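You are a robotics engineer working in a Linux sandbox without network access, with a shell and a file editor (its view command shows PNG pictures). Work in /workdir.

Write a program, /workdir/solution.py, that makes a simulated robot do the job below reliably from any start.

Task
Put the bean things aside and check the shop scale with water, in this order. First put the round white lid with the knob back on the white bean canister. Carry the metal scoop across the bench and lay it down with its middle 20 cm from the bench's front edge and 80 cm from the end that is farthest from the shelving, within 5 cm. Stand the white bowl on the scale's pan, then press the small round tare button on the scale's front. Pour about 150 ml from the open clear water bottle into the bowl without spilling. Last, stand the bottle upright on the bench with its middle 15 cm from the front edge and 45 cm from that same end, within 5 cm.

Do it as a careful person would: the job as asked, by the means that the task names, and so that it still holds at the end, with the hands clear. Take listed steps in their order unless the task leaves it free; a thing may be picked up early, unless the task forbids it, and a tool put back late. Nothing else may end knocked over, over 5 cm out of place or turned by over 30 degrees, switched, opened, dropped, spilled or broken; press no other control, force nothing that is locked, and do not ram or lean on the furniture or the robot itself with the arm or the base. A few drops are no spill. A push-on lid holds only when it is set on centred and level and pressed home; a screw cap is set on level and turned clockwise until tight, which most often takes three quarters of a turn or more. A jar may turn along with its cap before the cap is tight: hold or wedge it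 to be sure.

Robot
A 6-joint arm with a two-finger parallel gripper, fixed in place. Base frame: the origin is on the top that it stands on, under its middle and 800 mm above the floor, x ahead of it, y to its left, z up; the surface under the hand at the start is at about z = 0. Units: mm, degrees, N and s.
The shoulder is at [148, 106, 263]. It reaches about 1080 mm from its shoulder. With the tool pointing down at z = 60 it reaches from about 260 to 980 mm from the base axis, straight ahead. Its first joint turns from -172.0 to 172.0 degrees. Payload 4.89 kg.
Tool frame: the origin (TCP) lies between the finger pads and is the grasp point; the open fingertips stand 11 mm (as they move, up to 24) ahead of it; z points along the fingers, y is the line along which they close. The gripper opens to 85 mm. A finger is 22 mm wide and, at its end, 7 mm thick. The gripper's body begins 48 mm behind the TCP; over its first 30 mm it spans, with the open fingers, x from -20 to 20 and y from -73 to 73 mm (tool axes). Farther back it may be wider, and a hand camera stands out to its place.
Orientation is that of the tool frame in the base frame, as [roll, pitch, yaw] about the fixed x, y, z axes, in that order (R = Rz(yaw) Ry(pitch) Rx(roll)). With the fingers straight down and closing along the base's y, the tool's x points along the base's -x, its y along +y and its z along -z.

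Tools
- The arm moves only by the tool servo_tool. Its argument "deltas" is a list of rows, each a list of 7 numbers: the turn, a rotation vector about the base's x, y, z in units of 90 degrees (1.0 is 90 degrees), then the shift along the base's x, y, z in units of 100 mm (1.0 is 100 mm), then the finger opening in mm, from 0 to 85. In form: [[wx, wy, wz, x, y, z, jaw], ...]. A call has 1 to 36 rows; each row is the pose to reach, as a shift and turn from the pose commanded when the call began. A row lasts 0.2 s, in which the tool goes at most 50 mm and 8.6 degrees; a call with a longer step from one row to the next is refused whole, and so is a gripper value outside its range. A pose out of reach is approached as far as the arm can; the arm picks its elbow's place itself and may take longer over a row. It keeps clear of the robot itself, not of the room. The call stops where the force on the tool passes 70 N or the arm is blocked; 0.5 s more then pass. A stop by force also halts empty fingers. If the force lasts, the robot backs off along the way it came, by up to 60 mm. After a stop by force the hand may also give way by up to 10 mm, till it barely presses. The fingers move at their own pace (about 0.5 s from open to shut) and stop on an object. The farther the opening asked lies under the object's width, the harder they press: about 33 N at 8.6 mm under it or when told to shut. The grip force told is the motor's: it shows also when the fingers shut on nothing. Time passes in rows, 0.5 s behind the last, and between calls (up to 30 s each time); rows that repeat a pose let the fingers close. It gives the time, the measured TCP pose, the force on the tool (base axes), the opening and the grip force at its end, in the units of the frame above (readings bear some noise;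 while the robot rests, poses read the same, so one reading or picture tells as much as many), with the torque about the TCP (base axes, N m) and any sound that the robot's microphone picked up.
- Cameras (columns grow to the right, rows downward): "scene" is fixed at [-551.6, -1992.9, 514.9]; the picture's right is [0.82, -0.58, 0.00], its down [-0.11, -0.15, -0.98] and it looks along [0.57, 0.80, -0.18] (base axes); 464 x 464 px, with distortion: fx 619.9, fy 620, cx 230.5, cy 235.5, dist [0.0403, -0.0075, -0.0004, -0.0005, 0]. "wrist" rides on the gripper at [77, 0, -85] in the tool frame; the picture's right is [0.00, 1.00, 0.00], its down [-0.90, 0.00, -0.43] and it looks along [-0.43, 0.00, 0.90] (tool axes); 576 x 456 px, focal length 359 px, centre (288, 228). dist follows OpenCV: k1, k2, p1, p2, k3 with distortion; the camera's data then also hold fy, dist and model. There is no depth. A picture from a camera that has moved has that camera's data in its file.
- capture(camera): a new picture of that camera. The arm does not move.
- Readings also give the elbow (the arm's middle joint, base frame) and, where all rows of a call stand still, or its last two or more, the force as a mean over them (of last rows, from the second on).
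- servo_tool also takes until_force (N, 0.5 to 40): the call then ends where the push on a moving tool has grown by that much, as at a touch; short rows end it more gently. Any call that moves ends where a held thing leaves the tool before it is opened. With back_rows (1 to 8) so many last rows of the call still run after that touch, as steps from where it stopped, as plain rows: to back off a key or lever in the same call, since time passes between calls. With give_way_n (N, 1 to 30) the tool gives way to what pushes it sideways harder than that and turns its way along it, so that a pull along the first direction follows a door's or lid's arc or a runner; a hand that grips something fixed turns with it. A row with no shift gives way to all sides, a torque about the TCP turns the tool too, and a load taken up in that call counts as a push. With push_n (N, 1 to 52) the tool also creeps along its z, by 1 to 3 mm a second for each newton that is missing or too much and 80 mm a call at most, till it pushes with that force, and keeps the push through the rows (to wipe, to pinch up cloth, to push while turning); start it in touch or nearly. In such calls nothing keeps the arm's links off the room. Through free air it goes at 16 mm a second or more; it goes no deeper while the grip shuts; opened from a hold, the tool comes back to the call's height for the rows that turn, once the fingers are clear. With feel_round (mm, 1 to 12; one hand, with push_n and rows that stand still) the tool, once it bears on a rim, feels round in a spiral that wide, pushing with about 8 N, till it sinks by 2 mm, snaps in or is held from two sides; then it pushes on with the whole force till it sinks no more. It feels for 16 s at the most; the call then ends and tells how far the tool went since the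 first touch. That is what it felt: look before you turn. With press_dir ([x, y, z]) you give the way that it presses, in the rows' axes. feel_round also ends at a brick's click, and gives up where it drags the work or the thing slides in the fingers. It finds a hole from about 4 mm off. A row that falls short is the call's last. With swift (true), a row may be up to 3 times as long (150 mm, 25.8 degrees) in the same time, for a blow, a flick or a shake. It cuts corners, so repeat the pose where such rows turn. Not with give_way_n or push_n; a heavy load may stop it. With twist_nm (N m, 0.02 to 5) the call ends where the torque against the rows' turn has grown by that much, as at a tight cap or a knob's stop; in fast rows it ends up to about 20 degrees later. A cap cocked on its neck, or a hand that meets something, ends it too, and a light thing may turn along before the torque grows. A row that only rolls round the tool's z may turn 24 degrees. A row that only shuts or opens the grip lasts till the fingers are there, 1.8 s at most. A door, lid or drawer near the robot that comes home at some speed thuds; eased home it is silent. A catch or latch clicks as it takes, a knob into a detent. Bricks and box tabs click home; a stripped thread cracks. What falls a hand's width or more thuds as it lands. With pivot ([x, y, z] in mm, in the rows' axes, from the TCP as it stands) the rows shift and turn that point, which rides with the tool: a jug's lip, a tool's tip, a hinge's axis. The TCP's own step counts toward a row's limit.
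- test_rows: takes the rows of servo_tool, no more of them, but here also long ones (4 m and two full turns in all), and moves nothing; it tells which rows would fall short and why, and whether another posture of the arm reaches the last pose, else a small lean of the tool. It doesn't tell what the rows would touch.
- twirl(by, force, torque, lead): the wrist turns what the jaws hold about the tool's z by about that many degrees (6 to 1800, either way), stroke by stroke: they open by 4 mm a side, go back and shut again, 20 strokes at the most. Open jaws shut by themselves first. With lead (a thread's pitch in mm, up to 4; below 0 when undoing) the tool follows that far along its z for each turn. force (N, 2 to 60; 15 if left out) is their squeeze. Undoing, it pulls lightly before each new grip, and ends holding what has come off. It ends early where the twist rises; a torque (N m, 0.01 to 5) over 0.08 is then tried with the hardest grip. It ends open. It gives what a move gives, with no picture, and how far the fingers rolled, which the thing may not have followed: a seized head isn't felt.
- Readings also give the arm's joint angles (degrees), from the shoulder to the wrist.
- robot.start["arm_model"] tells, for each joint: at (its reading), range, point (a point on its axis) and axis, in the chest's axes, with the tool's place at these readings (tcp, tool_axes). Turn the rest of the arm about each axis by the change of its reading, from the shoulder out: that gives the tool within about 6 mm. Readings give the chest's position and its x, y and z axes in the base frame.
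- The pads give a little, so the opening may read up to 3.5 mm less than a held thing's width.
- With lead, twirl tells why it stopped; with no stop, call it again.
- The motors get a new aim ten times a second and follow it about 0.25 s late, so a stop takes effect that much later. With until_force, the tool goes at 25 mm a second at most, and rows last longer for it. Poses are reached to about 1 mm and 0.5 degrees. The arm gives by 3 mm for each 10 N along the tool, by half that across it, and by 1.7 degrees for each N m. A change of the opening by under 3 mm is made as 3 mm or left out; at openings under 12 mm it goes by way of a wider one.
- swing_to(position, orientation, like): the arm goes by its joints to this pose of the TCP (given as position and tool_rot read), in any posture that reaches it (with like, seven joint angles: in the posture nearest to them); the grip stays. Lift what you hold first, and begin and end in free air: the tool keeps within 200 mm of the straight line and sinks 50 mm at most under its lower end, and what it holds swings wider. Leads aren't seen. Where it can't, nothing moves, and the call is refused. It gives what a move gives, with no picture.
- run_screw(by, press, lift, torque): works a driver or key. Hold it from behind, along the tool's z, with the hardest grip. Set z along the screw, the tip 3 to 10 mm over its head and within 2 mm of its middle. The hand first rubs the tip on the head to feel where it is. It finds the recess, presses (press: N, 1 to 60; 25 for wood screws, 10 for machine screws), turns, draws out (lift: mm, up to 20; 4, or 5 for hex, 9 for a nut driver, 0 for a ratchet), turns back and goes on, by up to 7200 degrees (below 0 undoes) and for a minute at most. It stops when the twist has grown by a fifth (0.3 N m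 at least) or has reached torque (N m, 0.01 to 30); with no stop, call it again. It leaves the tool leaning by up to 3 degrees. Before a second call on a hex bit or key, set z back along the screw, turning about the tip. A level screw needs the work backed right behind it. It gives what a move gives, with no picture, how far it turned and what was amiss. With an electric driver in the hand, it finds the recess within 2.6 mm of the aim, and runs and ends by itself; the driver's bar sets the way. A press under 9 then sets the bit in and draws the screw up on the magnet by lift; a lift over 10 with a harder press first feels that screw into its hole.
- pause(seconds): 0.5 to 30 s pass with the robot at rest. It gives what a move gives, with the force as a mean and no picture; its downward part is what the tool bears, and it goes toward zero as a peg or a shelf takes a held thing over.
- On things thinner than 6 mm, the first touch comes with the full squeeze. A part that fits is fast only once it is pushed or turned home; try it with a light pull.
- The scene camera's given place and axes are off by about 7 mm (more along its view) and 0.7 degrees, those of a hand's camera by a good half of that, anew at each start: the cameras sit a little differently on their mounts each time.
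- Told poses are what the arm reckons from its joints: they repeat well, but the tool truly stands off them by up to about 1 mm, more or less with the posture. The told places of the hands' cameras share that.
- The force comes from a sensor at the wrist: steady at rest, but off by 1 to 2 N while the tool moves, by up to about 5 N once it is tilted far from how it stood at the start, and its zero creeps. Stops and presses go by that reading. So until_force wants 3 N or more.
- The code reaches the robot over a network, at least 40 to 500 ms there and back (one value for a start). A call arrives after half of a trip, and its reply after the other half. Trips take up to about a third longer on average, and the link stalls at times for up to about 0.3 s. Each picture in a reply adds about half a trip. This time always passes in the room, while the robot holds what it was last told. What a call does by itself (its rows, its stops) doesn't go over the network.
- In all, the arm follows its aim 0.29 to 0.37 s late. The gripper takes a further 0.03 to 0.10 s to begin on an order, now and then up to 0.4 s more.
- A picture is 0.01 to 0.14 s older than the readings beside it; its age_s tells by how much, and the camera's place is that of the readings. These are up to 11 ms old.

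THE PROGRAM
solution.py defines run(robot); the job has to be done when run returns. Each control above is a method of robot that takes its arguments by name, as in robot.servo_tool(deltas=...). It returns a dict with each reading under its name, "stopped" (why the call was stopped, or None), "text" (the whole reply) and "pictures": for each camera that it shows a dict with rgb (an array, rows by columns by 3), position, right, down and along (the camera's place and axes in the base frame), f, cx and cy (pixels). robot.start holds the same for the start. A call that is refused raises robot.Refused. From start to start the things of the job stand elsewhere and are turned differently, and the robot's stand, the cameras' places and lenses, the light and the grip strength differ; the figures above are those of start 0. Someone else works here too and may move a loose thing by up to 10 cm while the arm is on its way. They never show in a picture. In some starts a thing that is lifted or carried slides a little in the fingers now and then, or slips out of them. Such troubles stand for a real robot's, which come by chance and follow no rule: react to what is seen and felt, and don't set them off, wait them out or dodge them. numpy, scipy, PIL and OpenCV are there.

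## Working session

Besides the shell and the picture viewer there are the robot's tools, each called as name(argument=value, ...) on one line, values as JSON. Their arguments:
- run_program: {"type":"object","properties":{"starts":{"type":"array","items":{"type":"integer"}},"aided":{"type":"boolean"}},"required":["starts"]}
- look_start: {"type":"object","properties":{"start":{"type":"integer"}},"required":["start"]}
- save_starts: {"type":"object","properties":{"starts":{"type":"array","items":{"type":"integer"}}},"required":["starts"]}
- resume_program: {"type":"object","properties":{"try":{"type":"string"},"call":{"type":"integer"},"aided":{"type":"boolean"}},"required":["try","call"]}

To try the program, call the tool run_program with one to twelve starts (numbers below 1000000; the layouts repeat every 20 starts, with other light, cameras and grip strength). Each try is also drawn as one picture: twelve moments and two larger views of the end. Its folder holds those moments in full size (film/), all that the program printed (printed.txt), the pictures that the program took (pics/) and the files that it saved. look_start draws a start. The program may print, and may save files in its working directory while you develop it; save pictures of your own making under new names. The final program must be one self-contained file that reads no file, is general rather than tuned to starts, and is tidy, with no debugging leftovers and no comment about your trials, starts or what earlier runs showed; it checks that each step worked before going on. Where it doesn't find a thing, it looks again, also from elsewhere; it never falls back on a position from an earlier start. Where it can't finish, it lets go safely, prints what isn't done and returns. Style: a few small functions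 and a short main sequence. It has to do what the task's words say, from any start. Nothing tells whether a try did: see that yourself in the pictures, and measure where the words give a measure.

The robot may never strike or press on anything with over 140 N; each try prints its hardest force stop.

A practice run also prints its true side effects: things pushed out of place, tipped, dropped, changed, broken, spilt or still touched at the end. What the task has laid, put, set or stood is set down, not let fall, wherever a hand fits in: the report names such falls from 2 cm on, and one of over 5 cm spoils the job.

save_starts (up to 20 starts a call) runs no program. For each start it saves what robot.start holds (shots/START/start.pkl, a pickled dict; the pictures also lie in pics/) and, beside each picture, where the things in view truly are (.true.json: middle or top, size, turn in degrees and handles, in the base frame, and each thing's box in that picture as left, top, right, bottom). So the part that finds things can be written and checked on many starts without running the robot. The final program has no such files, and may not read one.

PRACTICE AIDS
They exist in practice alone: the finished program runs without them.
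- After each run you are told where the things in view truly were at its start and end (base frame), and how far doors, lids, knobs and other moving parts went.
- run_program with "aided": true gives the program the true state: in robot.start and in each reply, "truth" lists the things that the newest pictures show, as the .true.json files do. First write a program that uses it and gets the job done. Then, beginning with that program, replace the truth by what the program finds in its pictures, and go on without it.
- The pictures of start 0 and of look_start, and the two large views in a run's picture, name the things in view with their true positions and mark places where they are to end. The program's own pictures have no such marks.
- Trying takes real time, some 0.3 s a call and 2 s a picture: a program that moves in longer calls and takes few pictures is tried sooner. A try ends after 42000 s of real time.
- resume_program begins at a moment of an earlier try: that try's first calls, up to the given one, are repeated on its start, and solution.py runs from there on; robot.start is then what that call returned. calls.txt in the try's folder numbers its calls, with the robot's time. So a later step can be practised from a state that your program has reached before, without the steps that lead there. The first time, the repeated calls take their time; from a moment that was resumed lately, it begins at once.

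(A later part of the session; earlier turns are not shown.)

View /tmp/s.png

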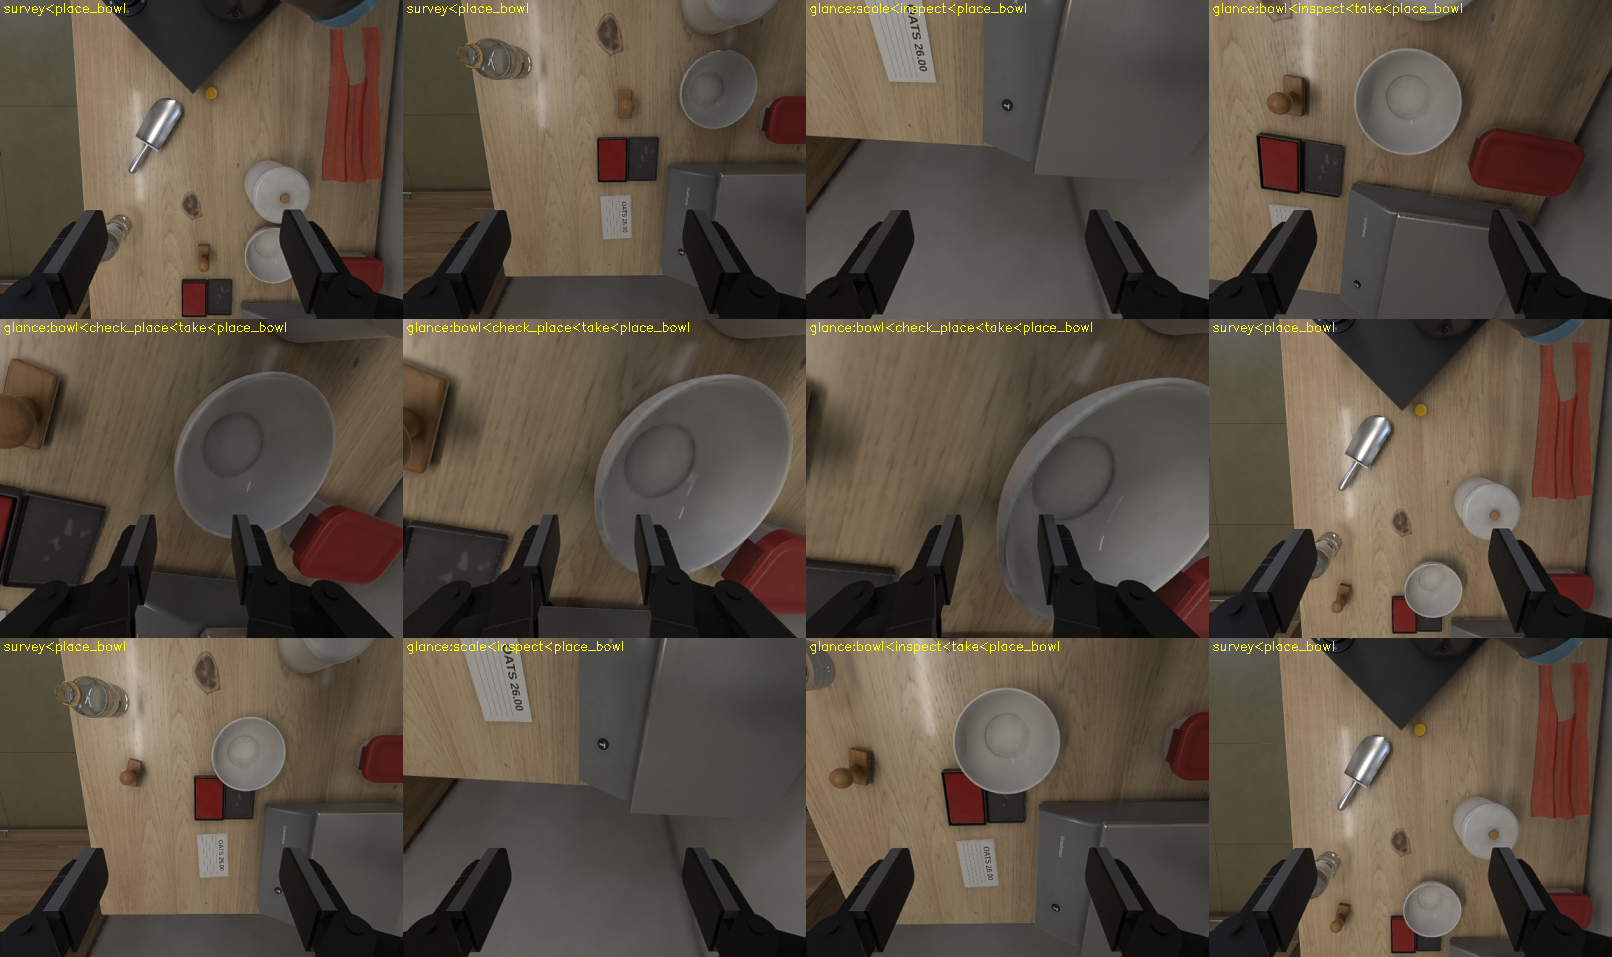

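View /workdir/runs/028_start7719/film.png

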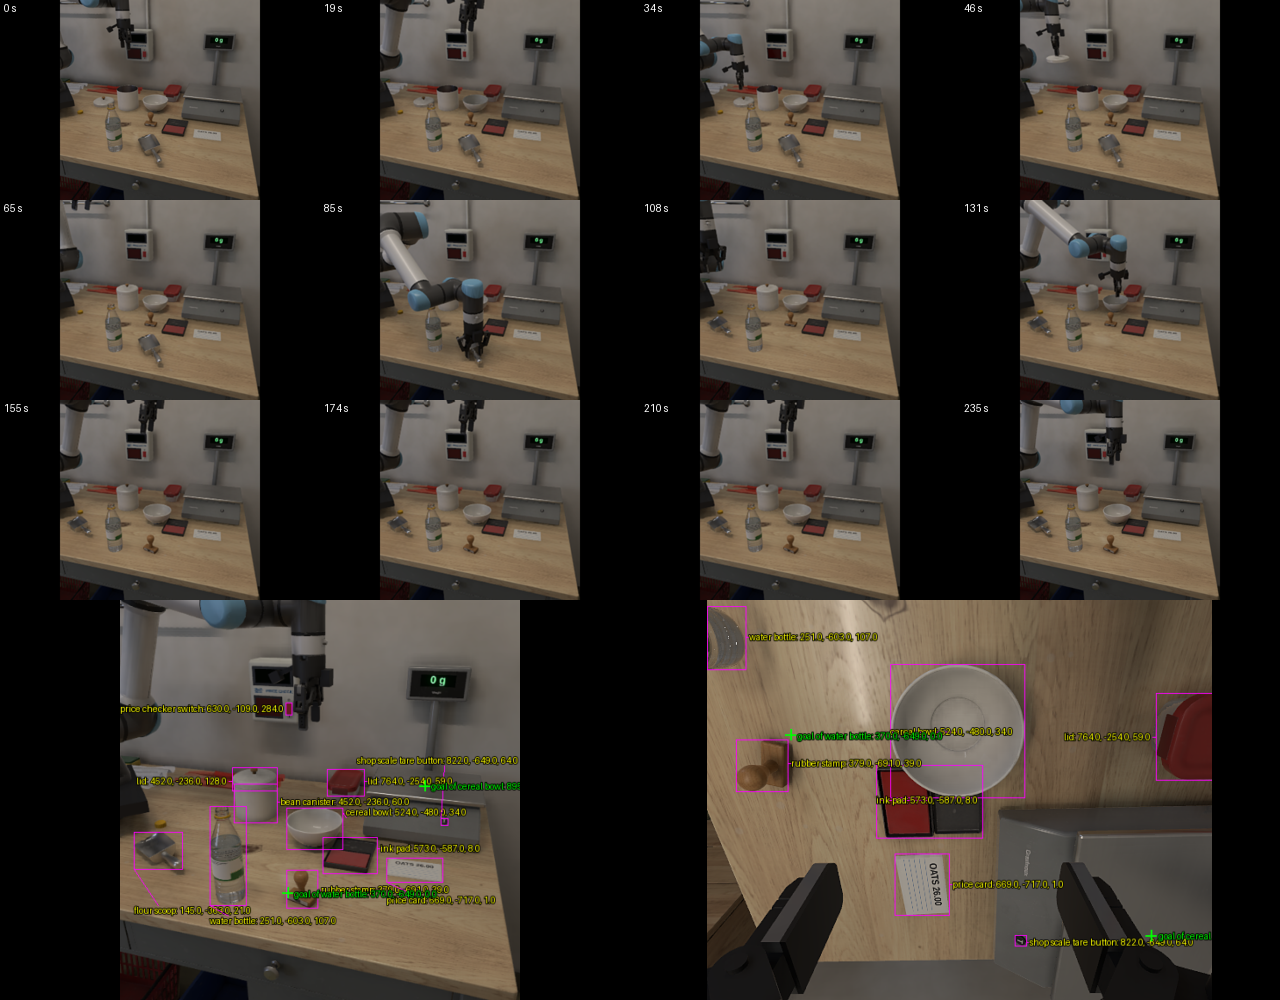

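```bash
cd /workdir && wc -l src/*.py && cat build.sh && ls runs | tail -30
```

```text
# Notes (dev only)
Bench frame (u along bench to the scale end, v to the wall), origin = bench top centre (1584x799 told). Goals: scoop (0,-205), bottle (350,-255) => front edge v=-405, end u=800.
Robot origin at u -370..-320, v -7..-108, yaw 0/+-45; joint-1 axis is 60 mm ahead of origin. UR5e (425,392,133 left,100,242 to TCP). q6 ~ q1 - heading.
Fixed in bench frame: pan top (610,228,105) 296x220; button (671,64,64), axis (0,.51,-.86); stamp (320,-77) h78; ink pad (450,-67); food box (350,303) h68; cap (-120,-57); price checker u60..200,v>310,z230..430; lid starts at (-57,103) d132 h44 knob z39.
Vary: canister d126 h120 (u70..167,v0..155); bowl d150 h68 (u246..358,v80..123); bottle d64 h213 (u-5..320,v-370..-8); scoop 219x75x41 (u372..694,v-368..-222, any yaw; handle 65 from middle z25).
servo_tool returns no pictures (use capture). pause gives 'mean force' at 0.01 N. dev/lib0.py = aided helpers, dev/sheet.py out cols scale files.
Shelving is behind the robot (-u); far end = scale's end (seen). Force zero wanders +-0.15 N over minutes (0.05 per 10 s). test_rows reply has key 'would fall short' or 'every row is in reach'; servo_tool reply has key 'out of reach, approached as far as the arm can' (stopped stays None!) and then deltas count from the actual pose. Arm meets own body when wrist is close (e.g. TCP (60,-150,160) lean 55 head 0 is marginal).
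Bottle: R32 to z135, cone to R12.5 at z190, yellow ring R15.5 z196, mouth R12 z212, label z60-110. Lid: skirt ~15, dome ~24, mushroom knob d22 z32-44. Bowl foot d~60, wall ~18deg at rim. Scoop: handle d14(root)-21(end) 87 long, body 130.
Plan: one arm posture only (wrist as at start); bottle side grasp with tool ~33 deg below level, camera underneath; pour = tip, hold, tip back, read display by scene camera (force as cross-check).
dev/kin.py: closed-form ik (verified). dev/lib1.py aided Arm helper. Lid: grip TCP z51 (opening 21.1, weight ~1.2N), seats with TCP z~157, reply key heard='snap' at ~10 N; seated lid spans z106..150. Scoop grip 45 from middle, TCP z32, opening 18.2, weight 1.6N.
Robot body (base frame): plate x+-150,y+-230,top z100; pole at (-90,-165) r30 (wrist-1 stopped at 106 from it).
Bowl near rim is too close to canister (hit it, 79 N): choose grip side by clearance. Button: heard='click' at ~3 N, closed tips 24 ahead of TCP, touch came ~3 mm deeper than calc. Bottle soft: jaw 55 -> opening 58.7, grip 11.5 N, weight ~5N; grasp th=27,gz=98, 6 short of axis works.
Pour test (dev/e4.py+e5.py, runs/008,011): E=H+95, delta=70, th27, gz98, jaw 50 (opening 56.8, 20 N) worked without side effects. Force z varies +-0.4 N with posture (not smooth) => compare only at same pose. capture reply has no time_s. Bowl 4.3 N, rim grip opening ~5.
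Display: 5 g steps, text centred, bold sans. start0 pour (hold ~6 s per step): 76:0 78:20 80:35 82:65 84:115 86:155 88:195. Force weighing is useless (+-0.5 N). => pour by display (scene cam; fallback wrist cam with bottle upright at TCP z415).
Design: rough frame from scene wood centroid -> wrist survey (2 vantage points) -> bench edges; calibrate wrist cam from fingertip corners; disc/ring templates on planes in wood-relative chroma; sphere clearance planner; guarded descents; verify+retry each step.
shots/0..59 saved (dev/viz.py: layout(s), start(s), grid, proj, load). Scene cams vary: wide-angle in 27,47 (display unreadable in 27), strong cast in 34, hidden by hand sometimes. Display text centre about (610,350,383). => scene reading when confident, else wrist.
  254 src/a_arm.py
   38 src/b_const.py
  269 src/b_see.py
  382 src/c_job.py
  943 total
#!/bin/bash
cd /workdir
cat src/a_arm.py src/b_const.py src/b_see.py src/c_job.py > solution.py
if [ "$1" = spy ]; then (cat dev/spy.py; echo DRY=False) >> solution.py; fi
if [ "$1" = dry ]; then (cat dev/spy.py; echo DRY=True) >> solution.py; fi
python3 -c "import solution"
021_start251
021_start252
021_start257
022_start262
022_start264
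022_start268
022_start270
022_start272
022_start273
022_start274
022_start276
022_start278
022_start279
023_start270
024_start279
025_start264
026_start270
027_start272
028_start1408
028_start2213
028_start301
028_start306
028_start307
028_start309
028_start310
028_start315
028_start33316
028_start5002
028_start7719
028_start9104
```

```bash
cd /workdir && cat src/a_arm.py
```

```text
"""Put the bean things aside, then check the shop scale with water.

Places are in the bench's frame: the origin is the front corner at the scale's end (the end
away from the shelving), x runs towards that end, y towards the wall and z up. A pose is
(x, y, z, heading, lean, roll): the tool leans from straight down towards its heading and is
then rolled about itself. Units are mm, degrees and N.
"""
import cv2
import numpy as np
from scipy.spatial.transform import Rotation

UP = np.array([0., 0., 1.])
HUB = np.array([60., 0., 263.])     # where the arm's first two axes meet, in the base frame
TRAVEL = 330                        # at this height the hand and its load clear the things
ENOUGH_ROOM = 25
CAMERA = np.array([77., 0., -85.])  # the hand's camera, in the tool frame
BENCH_DEPTH = 800


class Trouble(Exception):
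    """A step did not go as it should."""


# ---------------------------------------------------------------- geometry

def unit(v):
    return v / np.linalg.norm(v, axis=-1, keepdims=True)


def toward(heading):
    return np.array([np.cos(np.radians(heading)), np.sin(np.radians(heading)), 0.])


def bearing(v):
    return np.degrees(np.arctan2(v[..., 1], v[..., 0]))


def wrap(angle):
    return (angle + 180) % 360 - 180


def turn(axis, angle):
    return Rotation.from_rotvec(axis * angle, degrees=True).as_matrix()


def apart(a, b):
    return np.hypot(a[0] - b[0], a[1] - b[1])


def pose_at(place, z, heading, lean=0, roll=0):
    return np.array([place[0], place[1], z, heading, lean, roll], float)


def shifted(pose, by):
    return pose + np.r_[by, 0, 0, 0]


def axes_of(pose):
    """The tool's x, y and z as columns, for one pose or for many."""
    angles = pose[..., 3:] * [1, -1, 1] + [0, 180, 0]
    return Rotation.from_euler('ZYZ', angles, degrees=True).as_matrix()


def pose_of(place, axes):
    lean = np.degrees(np.arccos(np.clip(-axes[2, 2], -1, 1)))
    heading = bearing(axes[:, 2] if lean > 3 else -axes[:, 0])
    unrolled = axes_of(pose_at(place, 0, heading, lean))
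    return np.r_[place, heading, lean, bearing(axes[:, 0] @ unrolled)]


def between(route, parts):
    """The route with each leg cut into so many parts."""
    return np.vstack([np.linspace(a, b, parts + 1)[1:] for a, b in zip(route, route[1:])])


# ---------------------------------------------------------------- the arm's shape and room

def posture(poses, hub):
    """Elbow, first wrist joint, wrist centre and the arm's left for each pose, and its slack."""
    along = axes_of(poses)[:, :, 2]
    wrist = poses[:, :3] - 242 * along - hub
    out = np.hypot(wrist[:, 0], wrist[:, 1])
    swing = bearing(wrist) - np.degrees(np.arcsin(np.minimum(133 / out, 1)))
    left = Rotation.from_euler('z', swing[:, None], degrees=True).apply([0, 1, 0])
    sideways = np.sum(along * left, axis=1)
    joint = wrist - 133 * left - 100 * unit(np.cross(along, left))
    span = np.linalg.norm(joint, axis=1, keepdims=True)
    run = (425 ** 2 - 392 ** 2 + span ** 2) / (2 * span)
    elbow = (run * joint + np.sqrt(np.maximum(425 ** 2 - run ** 2, 0)) * np.cross(joint, left)) / span
    slack = np.min([2 * (812 - span[:, 0]), span[:, 0] - 125, out - 170,
                    400 * (.95 - sideways), 400 * (sideways + .83),
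                    165 - abs(swing - poses[:, 3] + poses[:, 5])], axis=0)
    return elbow + hub, joint + hub, wrist + hub, left, slack


def riding(poses, balls):
    """Centres (by ball and pose) and radii of balls that ride with the tool."""
    balls = np.array(balls, float)
    return poses[:, :3] + np.einsum('pij,bj->bpi', axes_of(poses), balls[:, :3]), balls[:, 3:]


def in_tool(balls, pose):
    return [(*(np.array(ball[:3]) - pose[:3]) @ axes_of(pose), ball[3]) for ball in balls]


def gaps(centres, radii, solids):
    """The least gap at each pose between balls and solids.

    A solid is an upright block with round corners: (place, heading, half sides, radius, top).
    """
    least = np.full(centres.shape[1], np.inf)
    for place, heading, halves, radius, top in solids:
        local = (centres - [place[0], place[1], 0]) @ turn(UP, heading)
        beside = np.linalg.norm(np.maximum(abs(local[..., :2]) - halves, 0), axis=-1) - radius
        gap = np.hypot(np.maximum(beside, 0), np.maximum(local[..., 2] - top, 0)) - radii
        least = np.minimum(least, gap.min(axis=0))
    return least


def room(poses, hub, solids, jaw):
    """How far the arm is, at each pose, from its limits, from the bench top and from the solids."""
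    elbow, joint, wrist, left, slack = posture(poses, hub)
    limbs = [(elbow, elbow + 160 * left, 60, 3), (elbow, joint, 44, 12),
             (joint - 15 * left, joint + 133 * left, 44, 4), (joint + 133 * left, wrist, 44, 3)]
    hand = [(82, 0, -95, 28)] + [(0, 0, z, 42) for z in (-100, -145, -190)]
    for side in (-1, 1):
        hand += [(0, side * (jaw / 2 + out), z, radius) for out, z, radius in
                 ((4, 8, 11), (8, -12, 12), (12, -35, 16))] + [(0, side * 52, -62, 22)]
    centres, radii = riding(poses, hand)
    centres = np.vstack([centres, *(np.linspace(a, b, count) for a, b, _, count in limbs)])
    radii = np.vstack([radii, *(np.full((count, 1), radius) for _, _, radius, count in limbs)])
    return np.min([slack, gaps(centres, radii, solids), *3 * (centres[..., 2] - radii)], axis=0)


# ---------------------------------------------------------------- moving

class Arm:
    """The robot, commanded in the bench's frame (in its own until the bench is found)."""

    def __init__(self, robot):
        self.robot, self.reply = robot, robot.start
        self.jaw = self.open_jaw = 85
        self.sounds = ''
        self.load, self.taken_at = [], None
        self.doubted = (0, 0)               # the spot that last broke off a grasp
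        self.whim = 0                       # chance added to costs, so that a failing choice is not repeated
        self.woods, self.lights = [], []    # what the pictures so far tell about the hand's camera
        self.origin, self.heading, self.frame, self.hub = np.zeros(3), 0, np.eye(3), HUB
        self.pose = pose_of(*self.measured())

    def set_frame(self, origin, heading):
        """Work from now on in a frame that is given in the present one."""
        self.origin, self.heading = self.origin + self.frame @ origin, self.heading + heading
        self.frame = turn(UP, self.heading)
        self.hub = self.from_base(HUB)
        self.pose = np.r_[self.measured()[0], self.pose[3] - heading, self.pose[4:]]

    def from_base(self, place):
        return (np.asarray(place, float) - self.origin) @ self.frame

    def measured(self):
        axes = Rotation.from_euler('xyz', self.reply['tool_rot'], degrees=True).as_matrix()
        return self.from_base(self.reply['position']), self.frame.T @ axes

    def facing(self, place):
        return bearing(np.subtract(place[:2], self.hub[:2]))

    def fixtures(self):
        """As solids: the robot's plate, column and pole, and the wall with what hangs on it."""
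        return [(self.from_base([0, 0, 0]), -self.heading, (150, 230), 0, 100),
                (self.hub, 0, (0, 0), 75, 340), (self.from_base([-90, -165, 0]), 0, (0, 0), 25, 2000),
                ((0, BENCH_DEPTH), 0, (3000, 85), 0, 2000)]

    def rows(self, poses, place, axes):
        turns = Rotation.from_matrix(axes_of(poses) @ axes.T).as_rotvec(degrees=True)
        return [[*(self.frame @ w / 90), *(self.frame @ (p[:3] - place) / 100), self.jaw]
                for w, p in zip(turns, poses)]

    def reaches(self, poses):
        return 'would fall short' not in self.robot.test_rows(deltas=self.rows(poses, *self.measured()))

    def follow(self, poses, **guard):
        """Run through the poses, a row each. True if a guarded move ended at a touch."""
        start = self.measured()
        for first in range(0, len(poses), 36):
            part = np.array(poses[first:first + 36])
            self.reply = self.robot.servo_tool(deltas=self.rows(part, *start), **guard)
            self.sounds += str(self.reply.get('heard') or '')
            short = any('out of reach' in key for key in self.reply)
            if short or self.reply['stopped']:
                place, axes = self.measured()
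                miss = np.linalg.norm(part[:, :3] - place, axis=1) + 99 * abs(axes_of(part) - axes).sum((1, 2))
                self.pose = np.r_[place, part[miss.argmin(), 3:]]
                if short or not guard:
                    raise Trouble(self.reply['stopped'] or 'a pose was out of reach')
                return True
            self.pose, start = part[-1], (part[-1, :3], axes_of(part[-1]))
        return False

    def move(self, *route, pace=1., **guard):
        """Go through the poses in straight legs, easing in and out of each."""
        poses = []
        for a, b in zip((self.pose, *route), route):
            way = b - a
            spin = abs(way[3] - way[5]) + abs(way[4]) + abs(way[5]) * np.radians(max(abs(a[4]), abs(b[4])))
            count = int(np.ceil(1.5 * max(np.linalg.norm(way[:3]) / 45, spin / 7.5) / pace - .01))
            poses += [a + way * t * t * (3 - 2 * t) for t in np.linspace(0, 1, count + 1)[1:]]
        return self.follow(poses, **guard) if poses else False

    def grip(self, jaw):
        self.jaw = jaw
        self.follow([self.pose] * 2)
        return self.reply['opening']

    def over(self, pose):
        """The pose at travelling height, moved in or out as far as the arm calls for."""
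        if pose[2] >= TRAVEL:
            return pose
        top = pose_at(pose, TRAVEL, *pose[3:])
        outs = np.arange(-200, 101, 20)
        options = np.array([shifted(top, out * toward(self.facing(pose))) for out in outs])
        free = np.minimum(room(options, self.hub, self.fixtures(), 85), ENOUGH_ROOM)
        return options[np.argmax(free - abs(outs) / 10)]

    def ways(self, top, goal):
        """Straight across, or by the bench's middle with the tool steeper while it turns there."""
        middle = (self.hub[0] + 560, 330)
        yield 0, [top, goal]
        yield 10, [top, *(pose_at(middle, 400, pose[3], min(pose[4], 40), pose[5]) for pose in (top, goal)), goal]

    def go(self, options, solids, to_lift=()):
        """Of the options (cost, opening, route) take the cheapest that has room and is in reach.

        Travels to the route's first pose (up, across and down) and returns the route.
        The balls to_lift cover a thing that will come back along the route in the hand.
        """
        ranked, top, solids = [], self.over(self.pose), solids + self.fixtures()
        for cost, jaw, route in options:
            cost, load = cost + self.whim * np.random.random(), self.load or in_tool(to_lift, route[-1])
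            for extra, way in self.ways(top, self.over(route[0])):
                poses, across = between([self.pose, *way, *route], 5), 5 * len(way)
                free = room(poses, self.hub, solids, jaw)
                gap = min(free[across:].min(), free[5:across].min() + max(0, ENOUGH_ROOM - free[4]), ENOUGH_ROOM)
                beside = gaps(*riding(poses[5 if self.load else across:], load), solids).min() if load else 99
                if gap > 0 and beside > -8:
                    ranked.append((cost + extra - gap + 2 * max(0, 12 - beside), len(ranked), jaw, way, route, poses))
        for _, _, jaw, way, route, poses in sorted(ranked)[:40]:
            if self.reaches(poses[np.linspace(0, len(poses) - 1, min(len(poses), 36)).astype(int)]):
                if not self.load:
                    self.jaw = self.open_jaw = jaw
                self.move(*way, route[0], pace=.7 if self.load else 1)
                return route
        raise Trouble('there is no room for the arm')
```

```bash
cd /workdir && cat src/c_job.py | head -420
```

```text
# ---------------------------------------------------------------- knowing where things are

def solids(things, *but):
    """What the arm has to keep clear of."""
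    return [(spot[:2] + offset, spot[3], halves, radius, spot[2] + top)
            for name, spot in things.items() if name not in but for offset, halves, radius, top in OUTLINES[name]]


def visit(arm, things, vantage):
    ahead, y, z, heading, lean = vantage
    arm.go([(more / 5, 85, [pose_at((arm.hub[0] + ahead + more, y), z, heading, lean)])
            for more in (0, 40, 80, 120)], solids(things))


def mistaken(things, name, spot):
    """With its knob hidden, the lid looks like the bowl."""
    return name == 'bowl' and 'lid' in things and apart(spot, things['lid']) < 100


def survey(arm, things, *needed):
    """Look over the bench; from further places while a needed thing, or one in the arm's way, is missing."""
    wanted, seen = {'bottle', *needed, *(set(OUTLINES) - set(things))}, {}
    for count, vantage in enumerate(VANTAGES):
        if count >= 2 and wanted <= set(seen):
            break
        visit(arm, things, vantage)
        view = View(arm)
        for name in OUTLINES:
            spot, score = find(view, name, None if name in wanted else things[name])
            if score > seen.get(name, 0) and not mistaken(things, name, spot):
                things[name], seen[name] = spot, score
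    for name in set(needed) - set(seen):
        raise Trouble(f'the {name} cannot be seen')


def inspect(arm, things, name):
    """Look straight at a thing from above and return its spot."""
    for higher in (0, 40, 80):
        if name not in things:
            survey(arm, things, name)
        spot = things[name]
        top, heading = spot[2] + OUTLINES[name][-1][-1], arm.facing(spot)
        z = max(TRAVEL, top + 160) + higher
        back = {lean: toward(heading) * (z - top) * np.tan(np.radians(lean)) for lean in (0, -12, -24, 15, 30, 40)}
        arm.go([(abs(lean) / 2, 85, [pose_at(spot[:3] - back[lean], z, heading, lean)]) for lean in back], solids(things))
        found, score = find(View(arm), name, spot)
        if not score:
            survey(arm, things, name)
            continue
        things[name] = found
        if apart(found, spot) < 30:
            return found
    raise Trouble(f'the {name} is not where it seemed to be')


def check_place(arm, name, spot):
    """How far a thing lies off its spot, seen from nearer. A spot that was found twice is not doubted."""
    found, score = refine(View(arm), name, spot)
    if score < LOOKS[name][2] / 2 and apart(spot, arm.doubted) > 8:
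        arm.doubted = spot
        raise Trouble(f'the {name} seems to have moved')
    return (found - spot)[:3] * (score > .8)


# ---------------------------------------------------------------- taking and setting down

def take(arm, things, name, grasps):
    """Grip a thing and lift it. Returns where it stood and the pose it was gripped in."""
    spot = inspect(arm, things, name)
    bulk = [(*spot[:3] + turn(UP, spot[3]) @ ball[:3], ball[3]) for ball in BULKS[name]]
    above, near, hold = arm.go(grasps(arm, spot), solids(things, name), bulk)
    for pose in (near, hold):
        offset = check_place(arm, name, spot)
        if arm.move(shifted(pose, offset), until_force=7):
            raise Trouble(f'the hand touched something on its way to the {name}')
    check_place(arm, name, spot)
    arm.grip(GRIPS[name][0])
    if arm.jaw and arm.reply['gripper_force'] < LIGHT_GRIP:
        arm.grip(arm.jaw - 3)
    check_hold(arm, name)
    arm.load, arm.taken_at = in_tool(bulk, hold), arm.pose
    arm.move(shifted(arm.pose, 15 * UP), pace=.2)
    check_hold(arm, name)
    arm.move(above, arm.over(above), pace=.6)
    check_hold(arm, name)
    return spot + np.r_[offset, 0], arm.taken_at


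def check_hold(arm, name):
    _, least, most = GRIPS[name]
    if not least < arm.reply['opening'] < most or arm.reply['gripper_force'] < 3:
        raise Trouble(f'the {name} is not in the fingers')


def lower(arm, pose):
    """Lower the load until it is felt to rest (True then), or to just under the pose in which it should."""
    return arm.move(shifted(pose, -4 * UP), pace=.2, until_force=4)


def let_go(arm):
    """Open the fingers and draw the hand away."""
    arm.grip(arm.open_jaw)
    arm.load = []
    if arm.pose[2] < TRAVEL:
        away = shifted(arm.pose, -45 * axes_of(arm.pose)[:, 2] * (arm.pose[4] > 45) + 15 * UP)
        arm.move(away, shifted(away, 45 * UP), arm.over(shifted(away, 45 * UP)), pace=.7)


def placings(arm, spot, hold, goal, leeway=0):
    """Ways to set down at a goal the thing that was gripped at a spot, turned as it suits."""
    for heading in arm.facing(goal) + hold[5] + np.arange(-150, 151, 15):
        for nudge in np.unique(leeway * NUDGES, axis=0):
            place = goal + np.r_[nudge, 0] + turn(UP, heading - hold[3]) @ (hold[:3] - spot[:3])
            cost = abs(heading - hold[5] - arm.facing(goal)) / 20 + np.hypot(*nudge) / 2
            yield cost, arm.open_jaw, [np.r_[place + rise * UP, heading, hold[4:]] for rise in (40, 0)]


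def carry(arm, things, name, spot, hold, goal, leeway=0):
    """Set the held thing down at a goal and check that it is there."""
    others = solids(things, name, 'scale' if goal[2] > 0 else None)
    _, pose = arm.go(placings(arm, spot, hold, goal, leeway), others)
    if not lower(arm, pose) and goal[2] > 0:
        raise Trouble(f'nothing was felt under the {name}')
    let_go(arm)
    things[name] = np.r_[goal, spot[3] + pose[3] - hold[3]]
    if apart(inspect(arm, things, name), goal) > 35 or things[name][2] != goal[2]:
        raise Trouble(f'the {name} is not at its place')


# ---------------------------------------------------------------- the lid, the scoop and the bowl

def lid_grasps(arm, spot):
    for swing in range(-90, 91, 15):
        for lean in (0, -12):
            hold = pose_at(spot, spot[2] + KNOB_HEIGHT, arm.facing(spot) + swing, lean)
            hold[:3] -= 15 * axes_of(hold)[:, 2]
            yield abs(swing) / 20 + abs(lean) / 2, 50, [shifted(hold, 70 * UP), shifted(hold, 30 * UP), hold]


def aim_lid(arm, things, spot, hold):
    """Bring the held lid to where one picture shows it and the canister. Returns the pose that seats it."""
    goal = np.r_[things['canister'][:2], LID_SEAT]
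    options = [(cost, jaw, [np.r_[goal + 14 * UP - axes_of(pose) @ (55, 0, 240), pose[3:]], over, pose])
               for cost, jaw, (over, pose) in placings(arm, spot, hold, goal)]
    look, _, pose = arm.go(options, solids(things, 'lid', 'canister'))
    view = View(arm)
    lid, _ = refine(view, 'lid', np.r_[goal + look[:3] - pose[:3], 0], rises=(-6, -3, 0, 3))
    view.hide(view.pixels(lid[:3] + ring(70, 15, 24)[:, :3]))
    canister, score = find(view, 'canister', things['canister'])
    if not score:
        raise Trouble('the canister is no longer where it was')
    things['canister'] = canister
    return np.r_[look[:2] + canister[:2] - lid[:2], pose[2:]]


def press_lid(arm, pose):
    """Set the lid on and press it, gently while it still rides on the rim. True if it snapped home."""
    arm.sounds = ''
    arm.move(shifted(pose, 30 * UP), pace=.6)
    lower(arm, pose)
    for _ in range(20):
        place, _ = arm.measured()
        if 'snap' in arm.sounds or arm.reply['force'][2] > (16 if place[2] > pose[2] + 8 else 45):
            break
        arm.move(np.r_[place - 2.5 * UP, pose[3:]])
    return 'snap' in arm.sounds


def close_canister(arm, things):
    if 'snap' not in arm.sounds:
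        survey(arm, things, 'lid')
        if 'canister' not in things or not things['lid'][2]:
            inspect(arm, things, 'canister')
        pose = aim_lid(arm, things, *take(arm, things, 'lid', lid_grasps))
        for nudge in 3.5 * NUDGES:
            if press_lid(arm, shifted(pose, np.r_[nudge, 0])):
                break
            arm.move(shifted(arm.pose, 25 * UP), pace=.5)
        else:
            raise Trouble('the lid does not go home')
        let_go(arm)
        things['lid'] = np.r_[things['canister'][:2], LID_SEAT, 0]
    if inspect(arm, things, 'lid')[2] != LID_SEAT:
        arm.sounds = ''
        raise Trouble('the lid is not on the canister')


def scoop_grasps(arm, spot):
    """By the handle, or across the body where the handle is hard to reach."""
    facing = arm.facing(spot)
    for along, jaw, cost in ((45, 45, 0), (-35, 85, 8)):
        for line in facing + wrap(spot[3] - facing + np.array([0, 180])):
            headings = (line, facing - 20, facing, facing + 20)
            for heading, lean in [(line, 0)] + [(heading, lean) for heading in headings for lean in (10, 20, 30, 40)]:
                hold = pose_at(spot[:3] + along * toward(spot[3]), 32, heading, lean)
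                hold[5] = heading - line + wrap(bearing(-toward(line) @ axes_of(hold)) - heading + line)
                _, across, back = -axes_of(hold).T
                if jaw * abs(across[2]) < 16:
                    yield (cost + lean / 3 + jaw * abs(across[2]) / 2 + abs(line - facing) / 30, jaw,
                           [shifted(hold, 90 * back), shifted(hold, 40 * back), hold])


def move_scoop(arm, things):
    survey(arm, things, 'scoop')
    spot, hold = take(arm, things, 'scoop', scoop_grasps)
    carry(arm, things, 'scoop', spot, hold, SCOOP_GOAL, leeway=20)


def bowl_grasps(arm, spot):
    """By the rim, with the fingers along the wall."""
    for heading in arm.facing(spot) + np.arange(-180, 181, 15):
        for roll in (-90, 90):
            hold = pose_at(spot[:3] - 73 * toward(heading), spot[2] + 68, heading, 18, roll)
            back = -axes_of(hold)[:, 2]
            yield (abs(heading - arm.facing(spot)) / 30 + abs(heading - roll - arm.facing(spot)) / 30, 40,
                   [shifted(hold, 40 * back + 50 * UP), shifted(hold, 40 * back), shifted(hold, 4 * back)])


def place_bowl(arm, things):
    survey(arm, things, 'bowl')
    pan = inspect(arm, things, 'scale')[:3] + PAN
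    spot, hold = take(arm, things, 'bowl', bowl_grasps)
    carry(arm, things, 'bowl', spot, hold, pan)


# ---------------------------------------------------------------- the scale and the water

def read_scale(arm, things, lean=BOTTLE_LEAN):
    """Go to where the hand's camera sees the display beside whatever is held, and read it."""
    display = things['scale'][:3] + DISPLAY
    for distance, aside in ((330, 27), (290, 27), (370, 30)):
        options = []
        for sight in (65, 55, 45):
            pose = pose_at(display, 0, sight - aside, lean)
            camera = display - distance * toward(sight)
            options.append((abs(sight - 65) / 3, 85, [np.r_[camera - axes_of(pose) @ CAMERA, pose[3:]]]))
        arm.go(options, solids(things, 'bottle' if arm.load else None))
        grams = read_display(View(arm), display)
        if grams is not None:
            return grams
    raise Trouble('the display cannot be read')


def presses(arm, button):
    """Ways to push the button in with the edge of the shut fingertips."""
    for heading in arm.facing(button) + np.arange(-10, 41, 10):
        for lean in (30, 40, 50):
            pose = pose_at(button, 0, heading, lean)
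            along = axes_of(pose)[:, 2]
            pose[5] = wrap(2 * bearing(np.cross(along, PANEL) @ axes_of(pose))) / 2
            pose[:3] = button - 24 * along + 7 * unit(PANEL - PANEL @ along * along)
            yield (60 * (1 + PANEL @ along), 0,
                   [shifted(pose, 60 * PANEL - 40 * along), shifted(pose, 15 * PANEL), shifted(pose, -10 * PANEL)])


def tare(arm, things):
    button = inspect(arm, things, 'scale')[:3] + BUTTON
    start, near, pressed = arm.go(presses(arm, button), solids(things, 'scale'))
    arm.move(near)
    arm.sounds = ''
    for force in (5, 8, 15):
        if 'click' not in arm.sounds:
            arm.move(pressed, pace=.15, until_force=force)
    arm.move(near, start)
    if read_scale(arm, things) != 0:
        raise Trouble('the scale does not show zero')


def bottle_grasps(arm, spot):
    """From the side, round the label."""
    for swing in range(-135, 136, 15):
        for lean, short in ((BOTTLE_LEAN, 6), (55, 10)):
            heading = arm.facing(spot) + swing
            hold = pose_at(spot[:3] - short * toward(heading), 98, heading, lean)
            near = shifted(hold, -45 * toward(heading))
            yield abs(swing) / 20 + BOTTLE_LEAN - lean, 85, [shifted(near, 195 * UP), near, hold]


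def pouring(bowl, spot, hold, direction, askew):
    """The tool's pose as a function of the bottle's tilt, with the lip kept over the bowl."""
    upright = axes_of(pose_at(bowl, 0, direction - askew, hold[4]))
    lip = 12 * toward(direction) + turn(UP, direction - askew - hold[3]) @ (spot[:3] + 212 * UP - hold[:3])

    def at(tilt):
        back = np.interp(tilt, (0, 50), (130, 20))
        rise = np.interp(tilt, (0, 50, 60, 75, 85, 95), (245, 163, 145, 122, 108, 100))
        tip = turn(toward(direction + 90), tilt)
        return pose_of(bowl[:3] + rise * UP - back * toward(direction) - tip @ lip, tip @ upright)
    return at


def pour_once(arm, things, spot, hold, tilt):
    """Tip the bottle slowly to a tilt, let it run out to that level, and tip it back."""
    ways = {(direction, askew): pouring(things['bowl'], spot, hold, direction, askew)
            for direction in (95, 85, 75, 65) for askew in (70, 60, 80)}
    options = [(abs(direction - 95) / 3 + abs(askew - 70) / 3, 64, [at(t) for t in (40, 60, 78, 95)])
               for (direction, askew), at in ways.items()]
    route = arm.go(options, solids(things, 'bottle', 'bowl'))
    at = next(at for at, (_, _, option) in zip(ways.values(), options) if option is route)
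    tilts = np.r_[np.linspace(40, tilt - 12, 12)[1:], np.linspace(tilt - 12, tilt, 16)[1:]]
    try:
        arm.follow([at(t) for t in tilts])
        arm.robot.pause(seconds=8)
    finally:
        reached = min(tilts, key=lambda t: abs(at(t) - arm.pose).sum())
        arm.follow([at(t) for t in np.linspace(reached, 40, 13)[1:]])
    check_hold(arm, 'bottle')


def pour(arm, things):
    """Pour in portions, each sized by what the scale shows, and stand the bottle down."""
    survey(arm, things, 'bottle')
    if inspect(arm, things, 'bowl')[2] != PAN[2]:
        raise Trouble('the bowl is not on the pan')
    grams = read_scale(arm, things)
    spot, hold = take(arm, things, 'bottle', bottle_grasps)
    tilt = FIRST_TILT + max(grams - FIRST_YIELD, 0) / FLOW
    while grams < WANTED - CLOSE_ENOUGH:
        if tilt > 100:
            raise Trouble('no more water comes')
        pour_once(arm, things, spot, hold, tilt)
        grams = read_scale(arm, things, hold[4])
        tilt += min(WANTED - grams, 100) / FLOW
    carry(arm, things, 'bottle', spot, hold, BOTTLE_GOAL, leeway=20)
    print(f'The scale shows {grams} g.')


# ---------------------------------------------------------------- the job

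def find_bench(arm, things):
    """Pan until the bench's front edge shows, then look along it for the far corner."""
    facing, out = arm.facing(arm.pose), min(apart(arm.pose, arm.hub), 420)
    for heading in facing + np.array([0, -30, -60, 30]):
        if arm.origin.any():
            break
        place = arm.hub + out * toward(heading)
        if arm.pose[2] < 550:
            arm.move(pose_at(place, max(arm.pose[2], TRAVEL), arm.pose[3]))
        arm.move(pose_at(place, 560, heading, -8))
        arm.set_frame(*fit_bench(View(arm)) or (np.zeros(3), 0))
    if not arm.origin.any():
        raise Trouble('the front edge cannot be seen')
    for ahead, y in ((660, 240), (700, 180), (740, 120)):
        visit(arm, things, (ahead, y, 480, 0, -8))
        fit = fit_bench(View(arm))
        if fit:
            return arm.set_frame(*fit)
    raise Trouble('the far corner cannot be seen')


def recover(arm):
    """Put back what is still held, open the hand and raise it."""
    try:
        if arm.load and arm.grip(arm.jaw) > arm.jaw + 1:
            arm.go([(0, 0, [shifted(arm.taken_at, 40 * UP)])], [])
            lower(arm, arm.taken_at)
        let_go(arm)
    except (Trouble, arm.robot.Refused) as trouble:
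        print(f'While clearing the hand: {trouble}.')


STEPS = [(find_bench, 'finding the bench'), (close_canister, 'putting the lid on the canister'),
         (move_scoop, 'carrying the scoop across'), (place_bowl, 'standing the bowl on the scale'),
         (tare, 'taring the scale'), (pour, 'pouring the water and standing the bottle down')]


def run(robot):
    arm, things = Arm(robot), {}
    for number, (step, title) in enumerate(STEPS):
        for whim in (0, 0, 4, 8, 12, 16):
            arm.whim = whim
            try:
                step(arm, things)
                break
            except (Trouble, robot.Refused) as trouble:
                print(f'While {title}: {trouble}.')
                recover(arm)
        else:
            print('Not done:', '; '.join(title for _, title in STEPS[number:]))
            return
```

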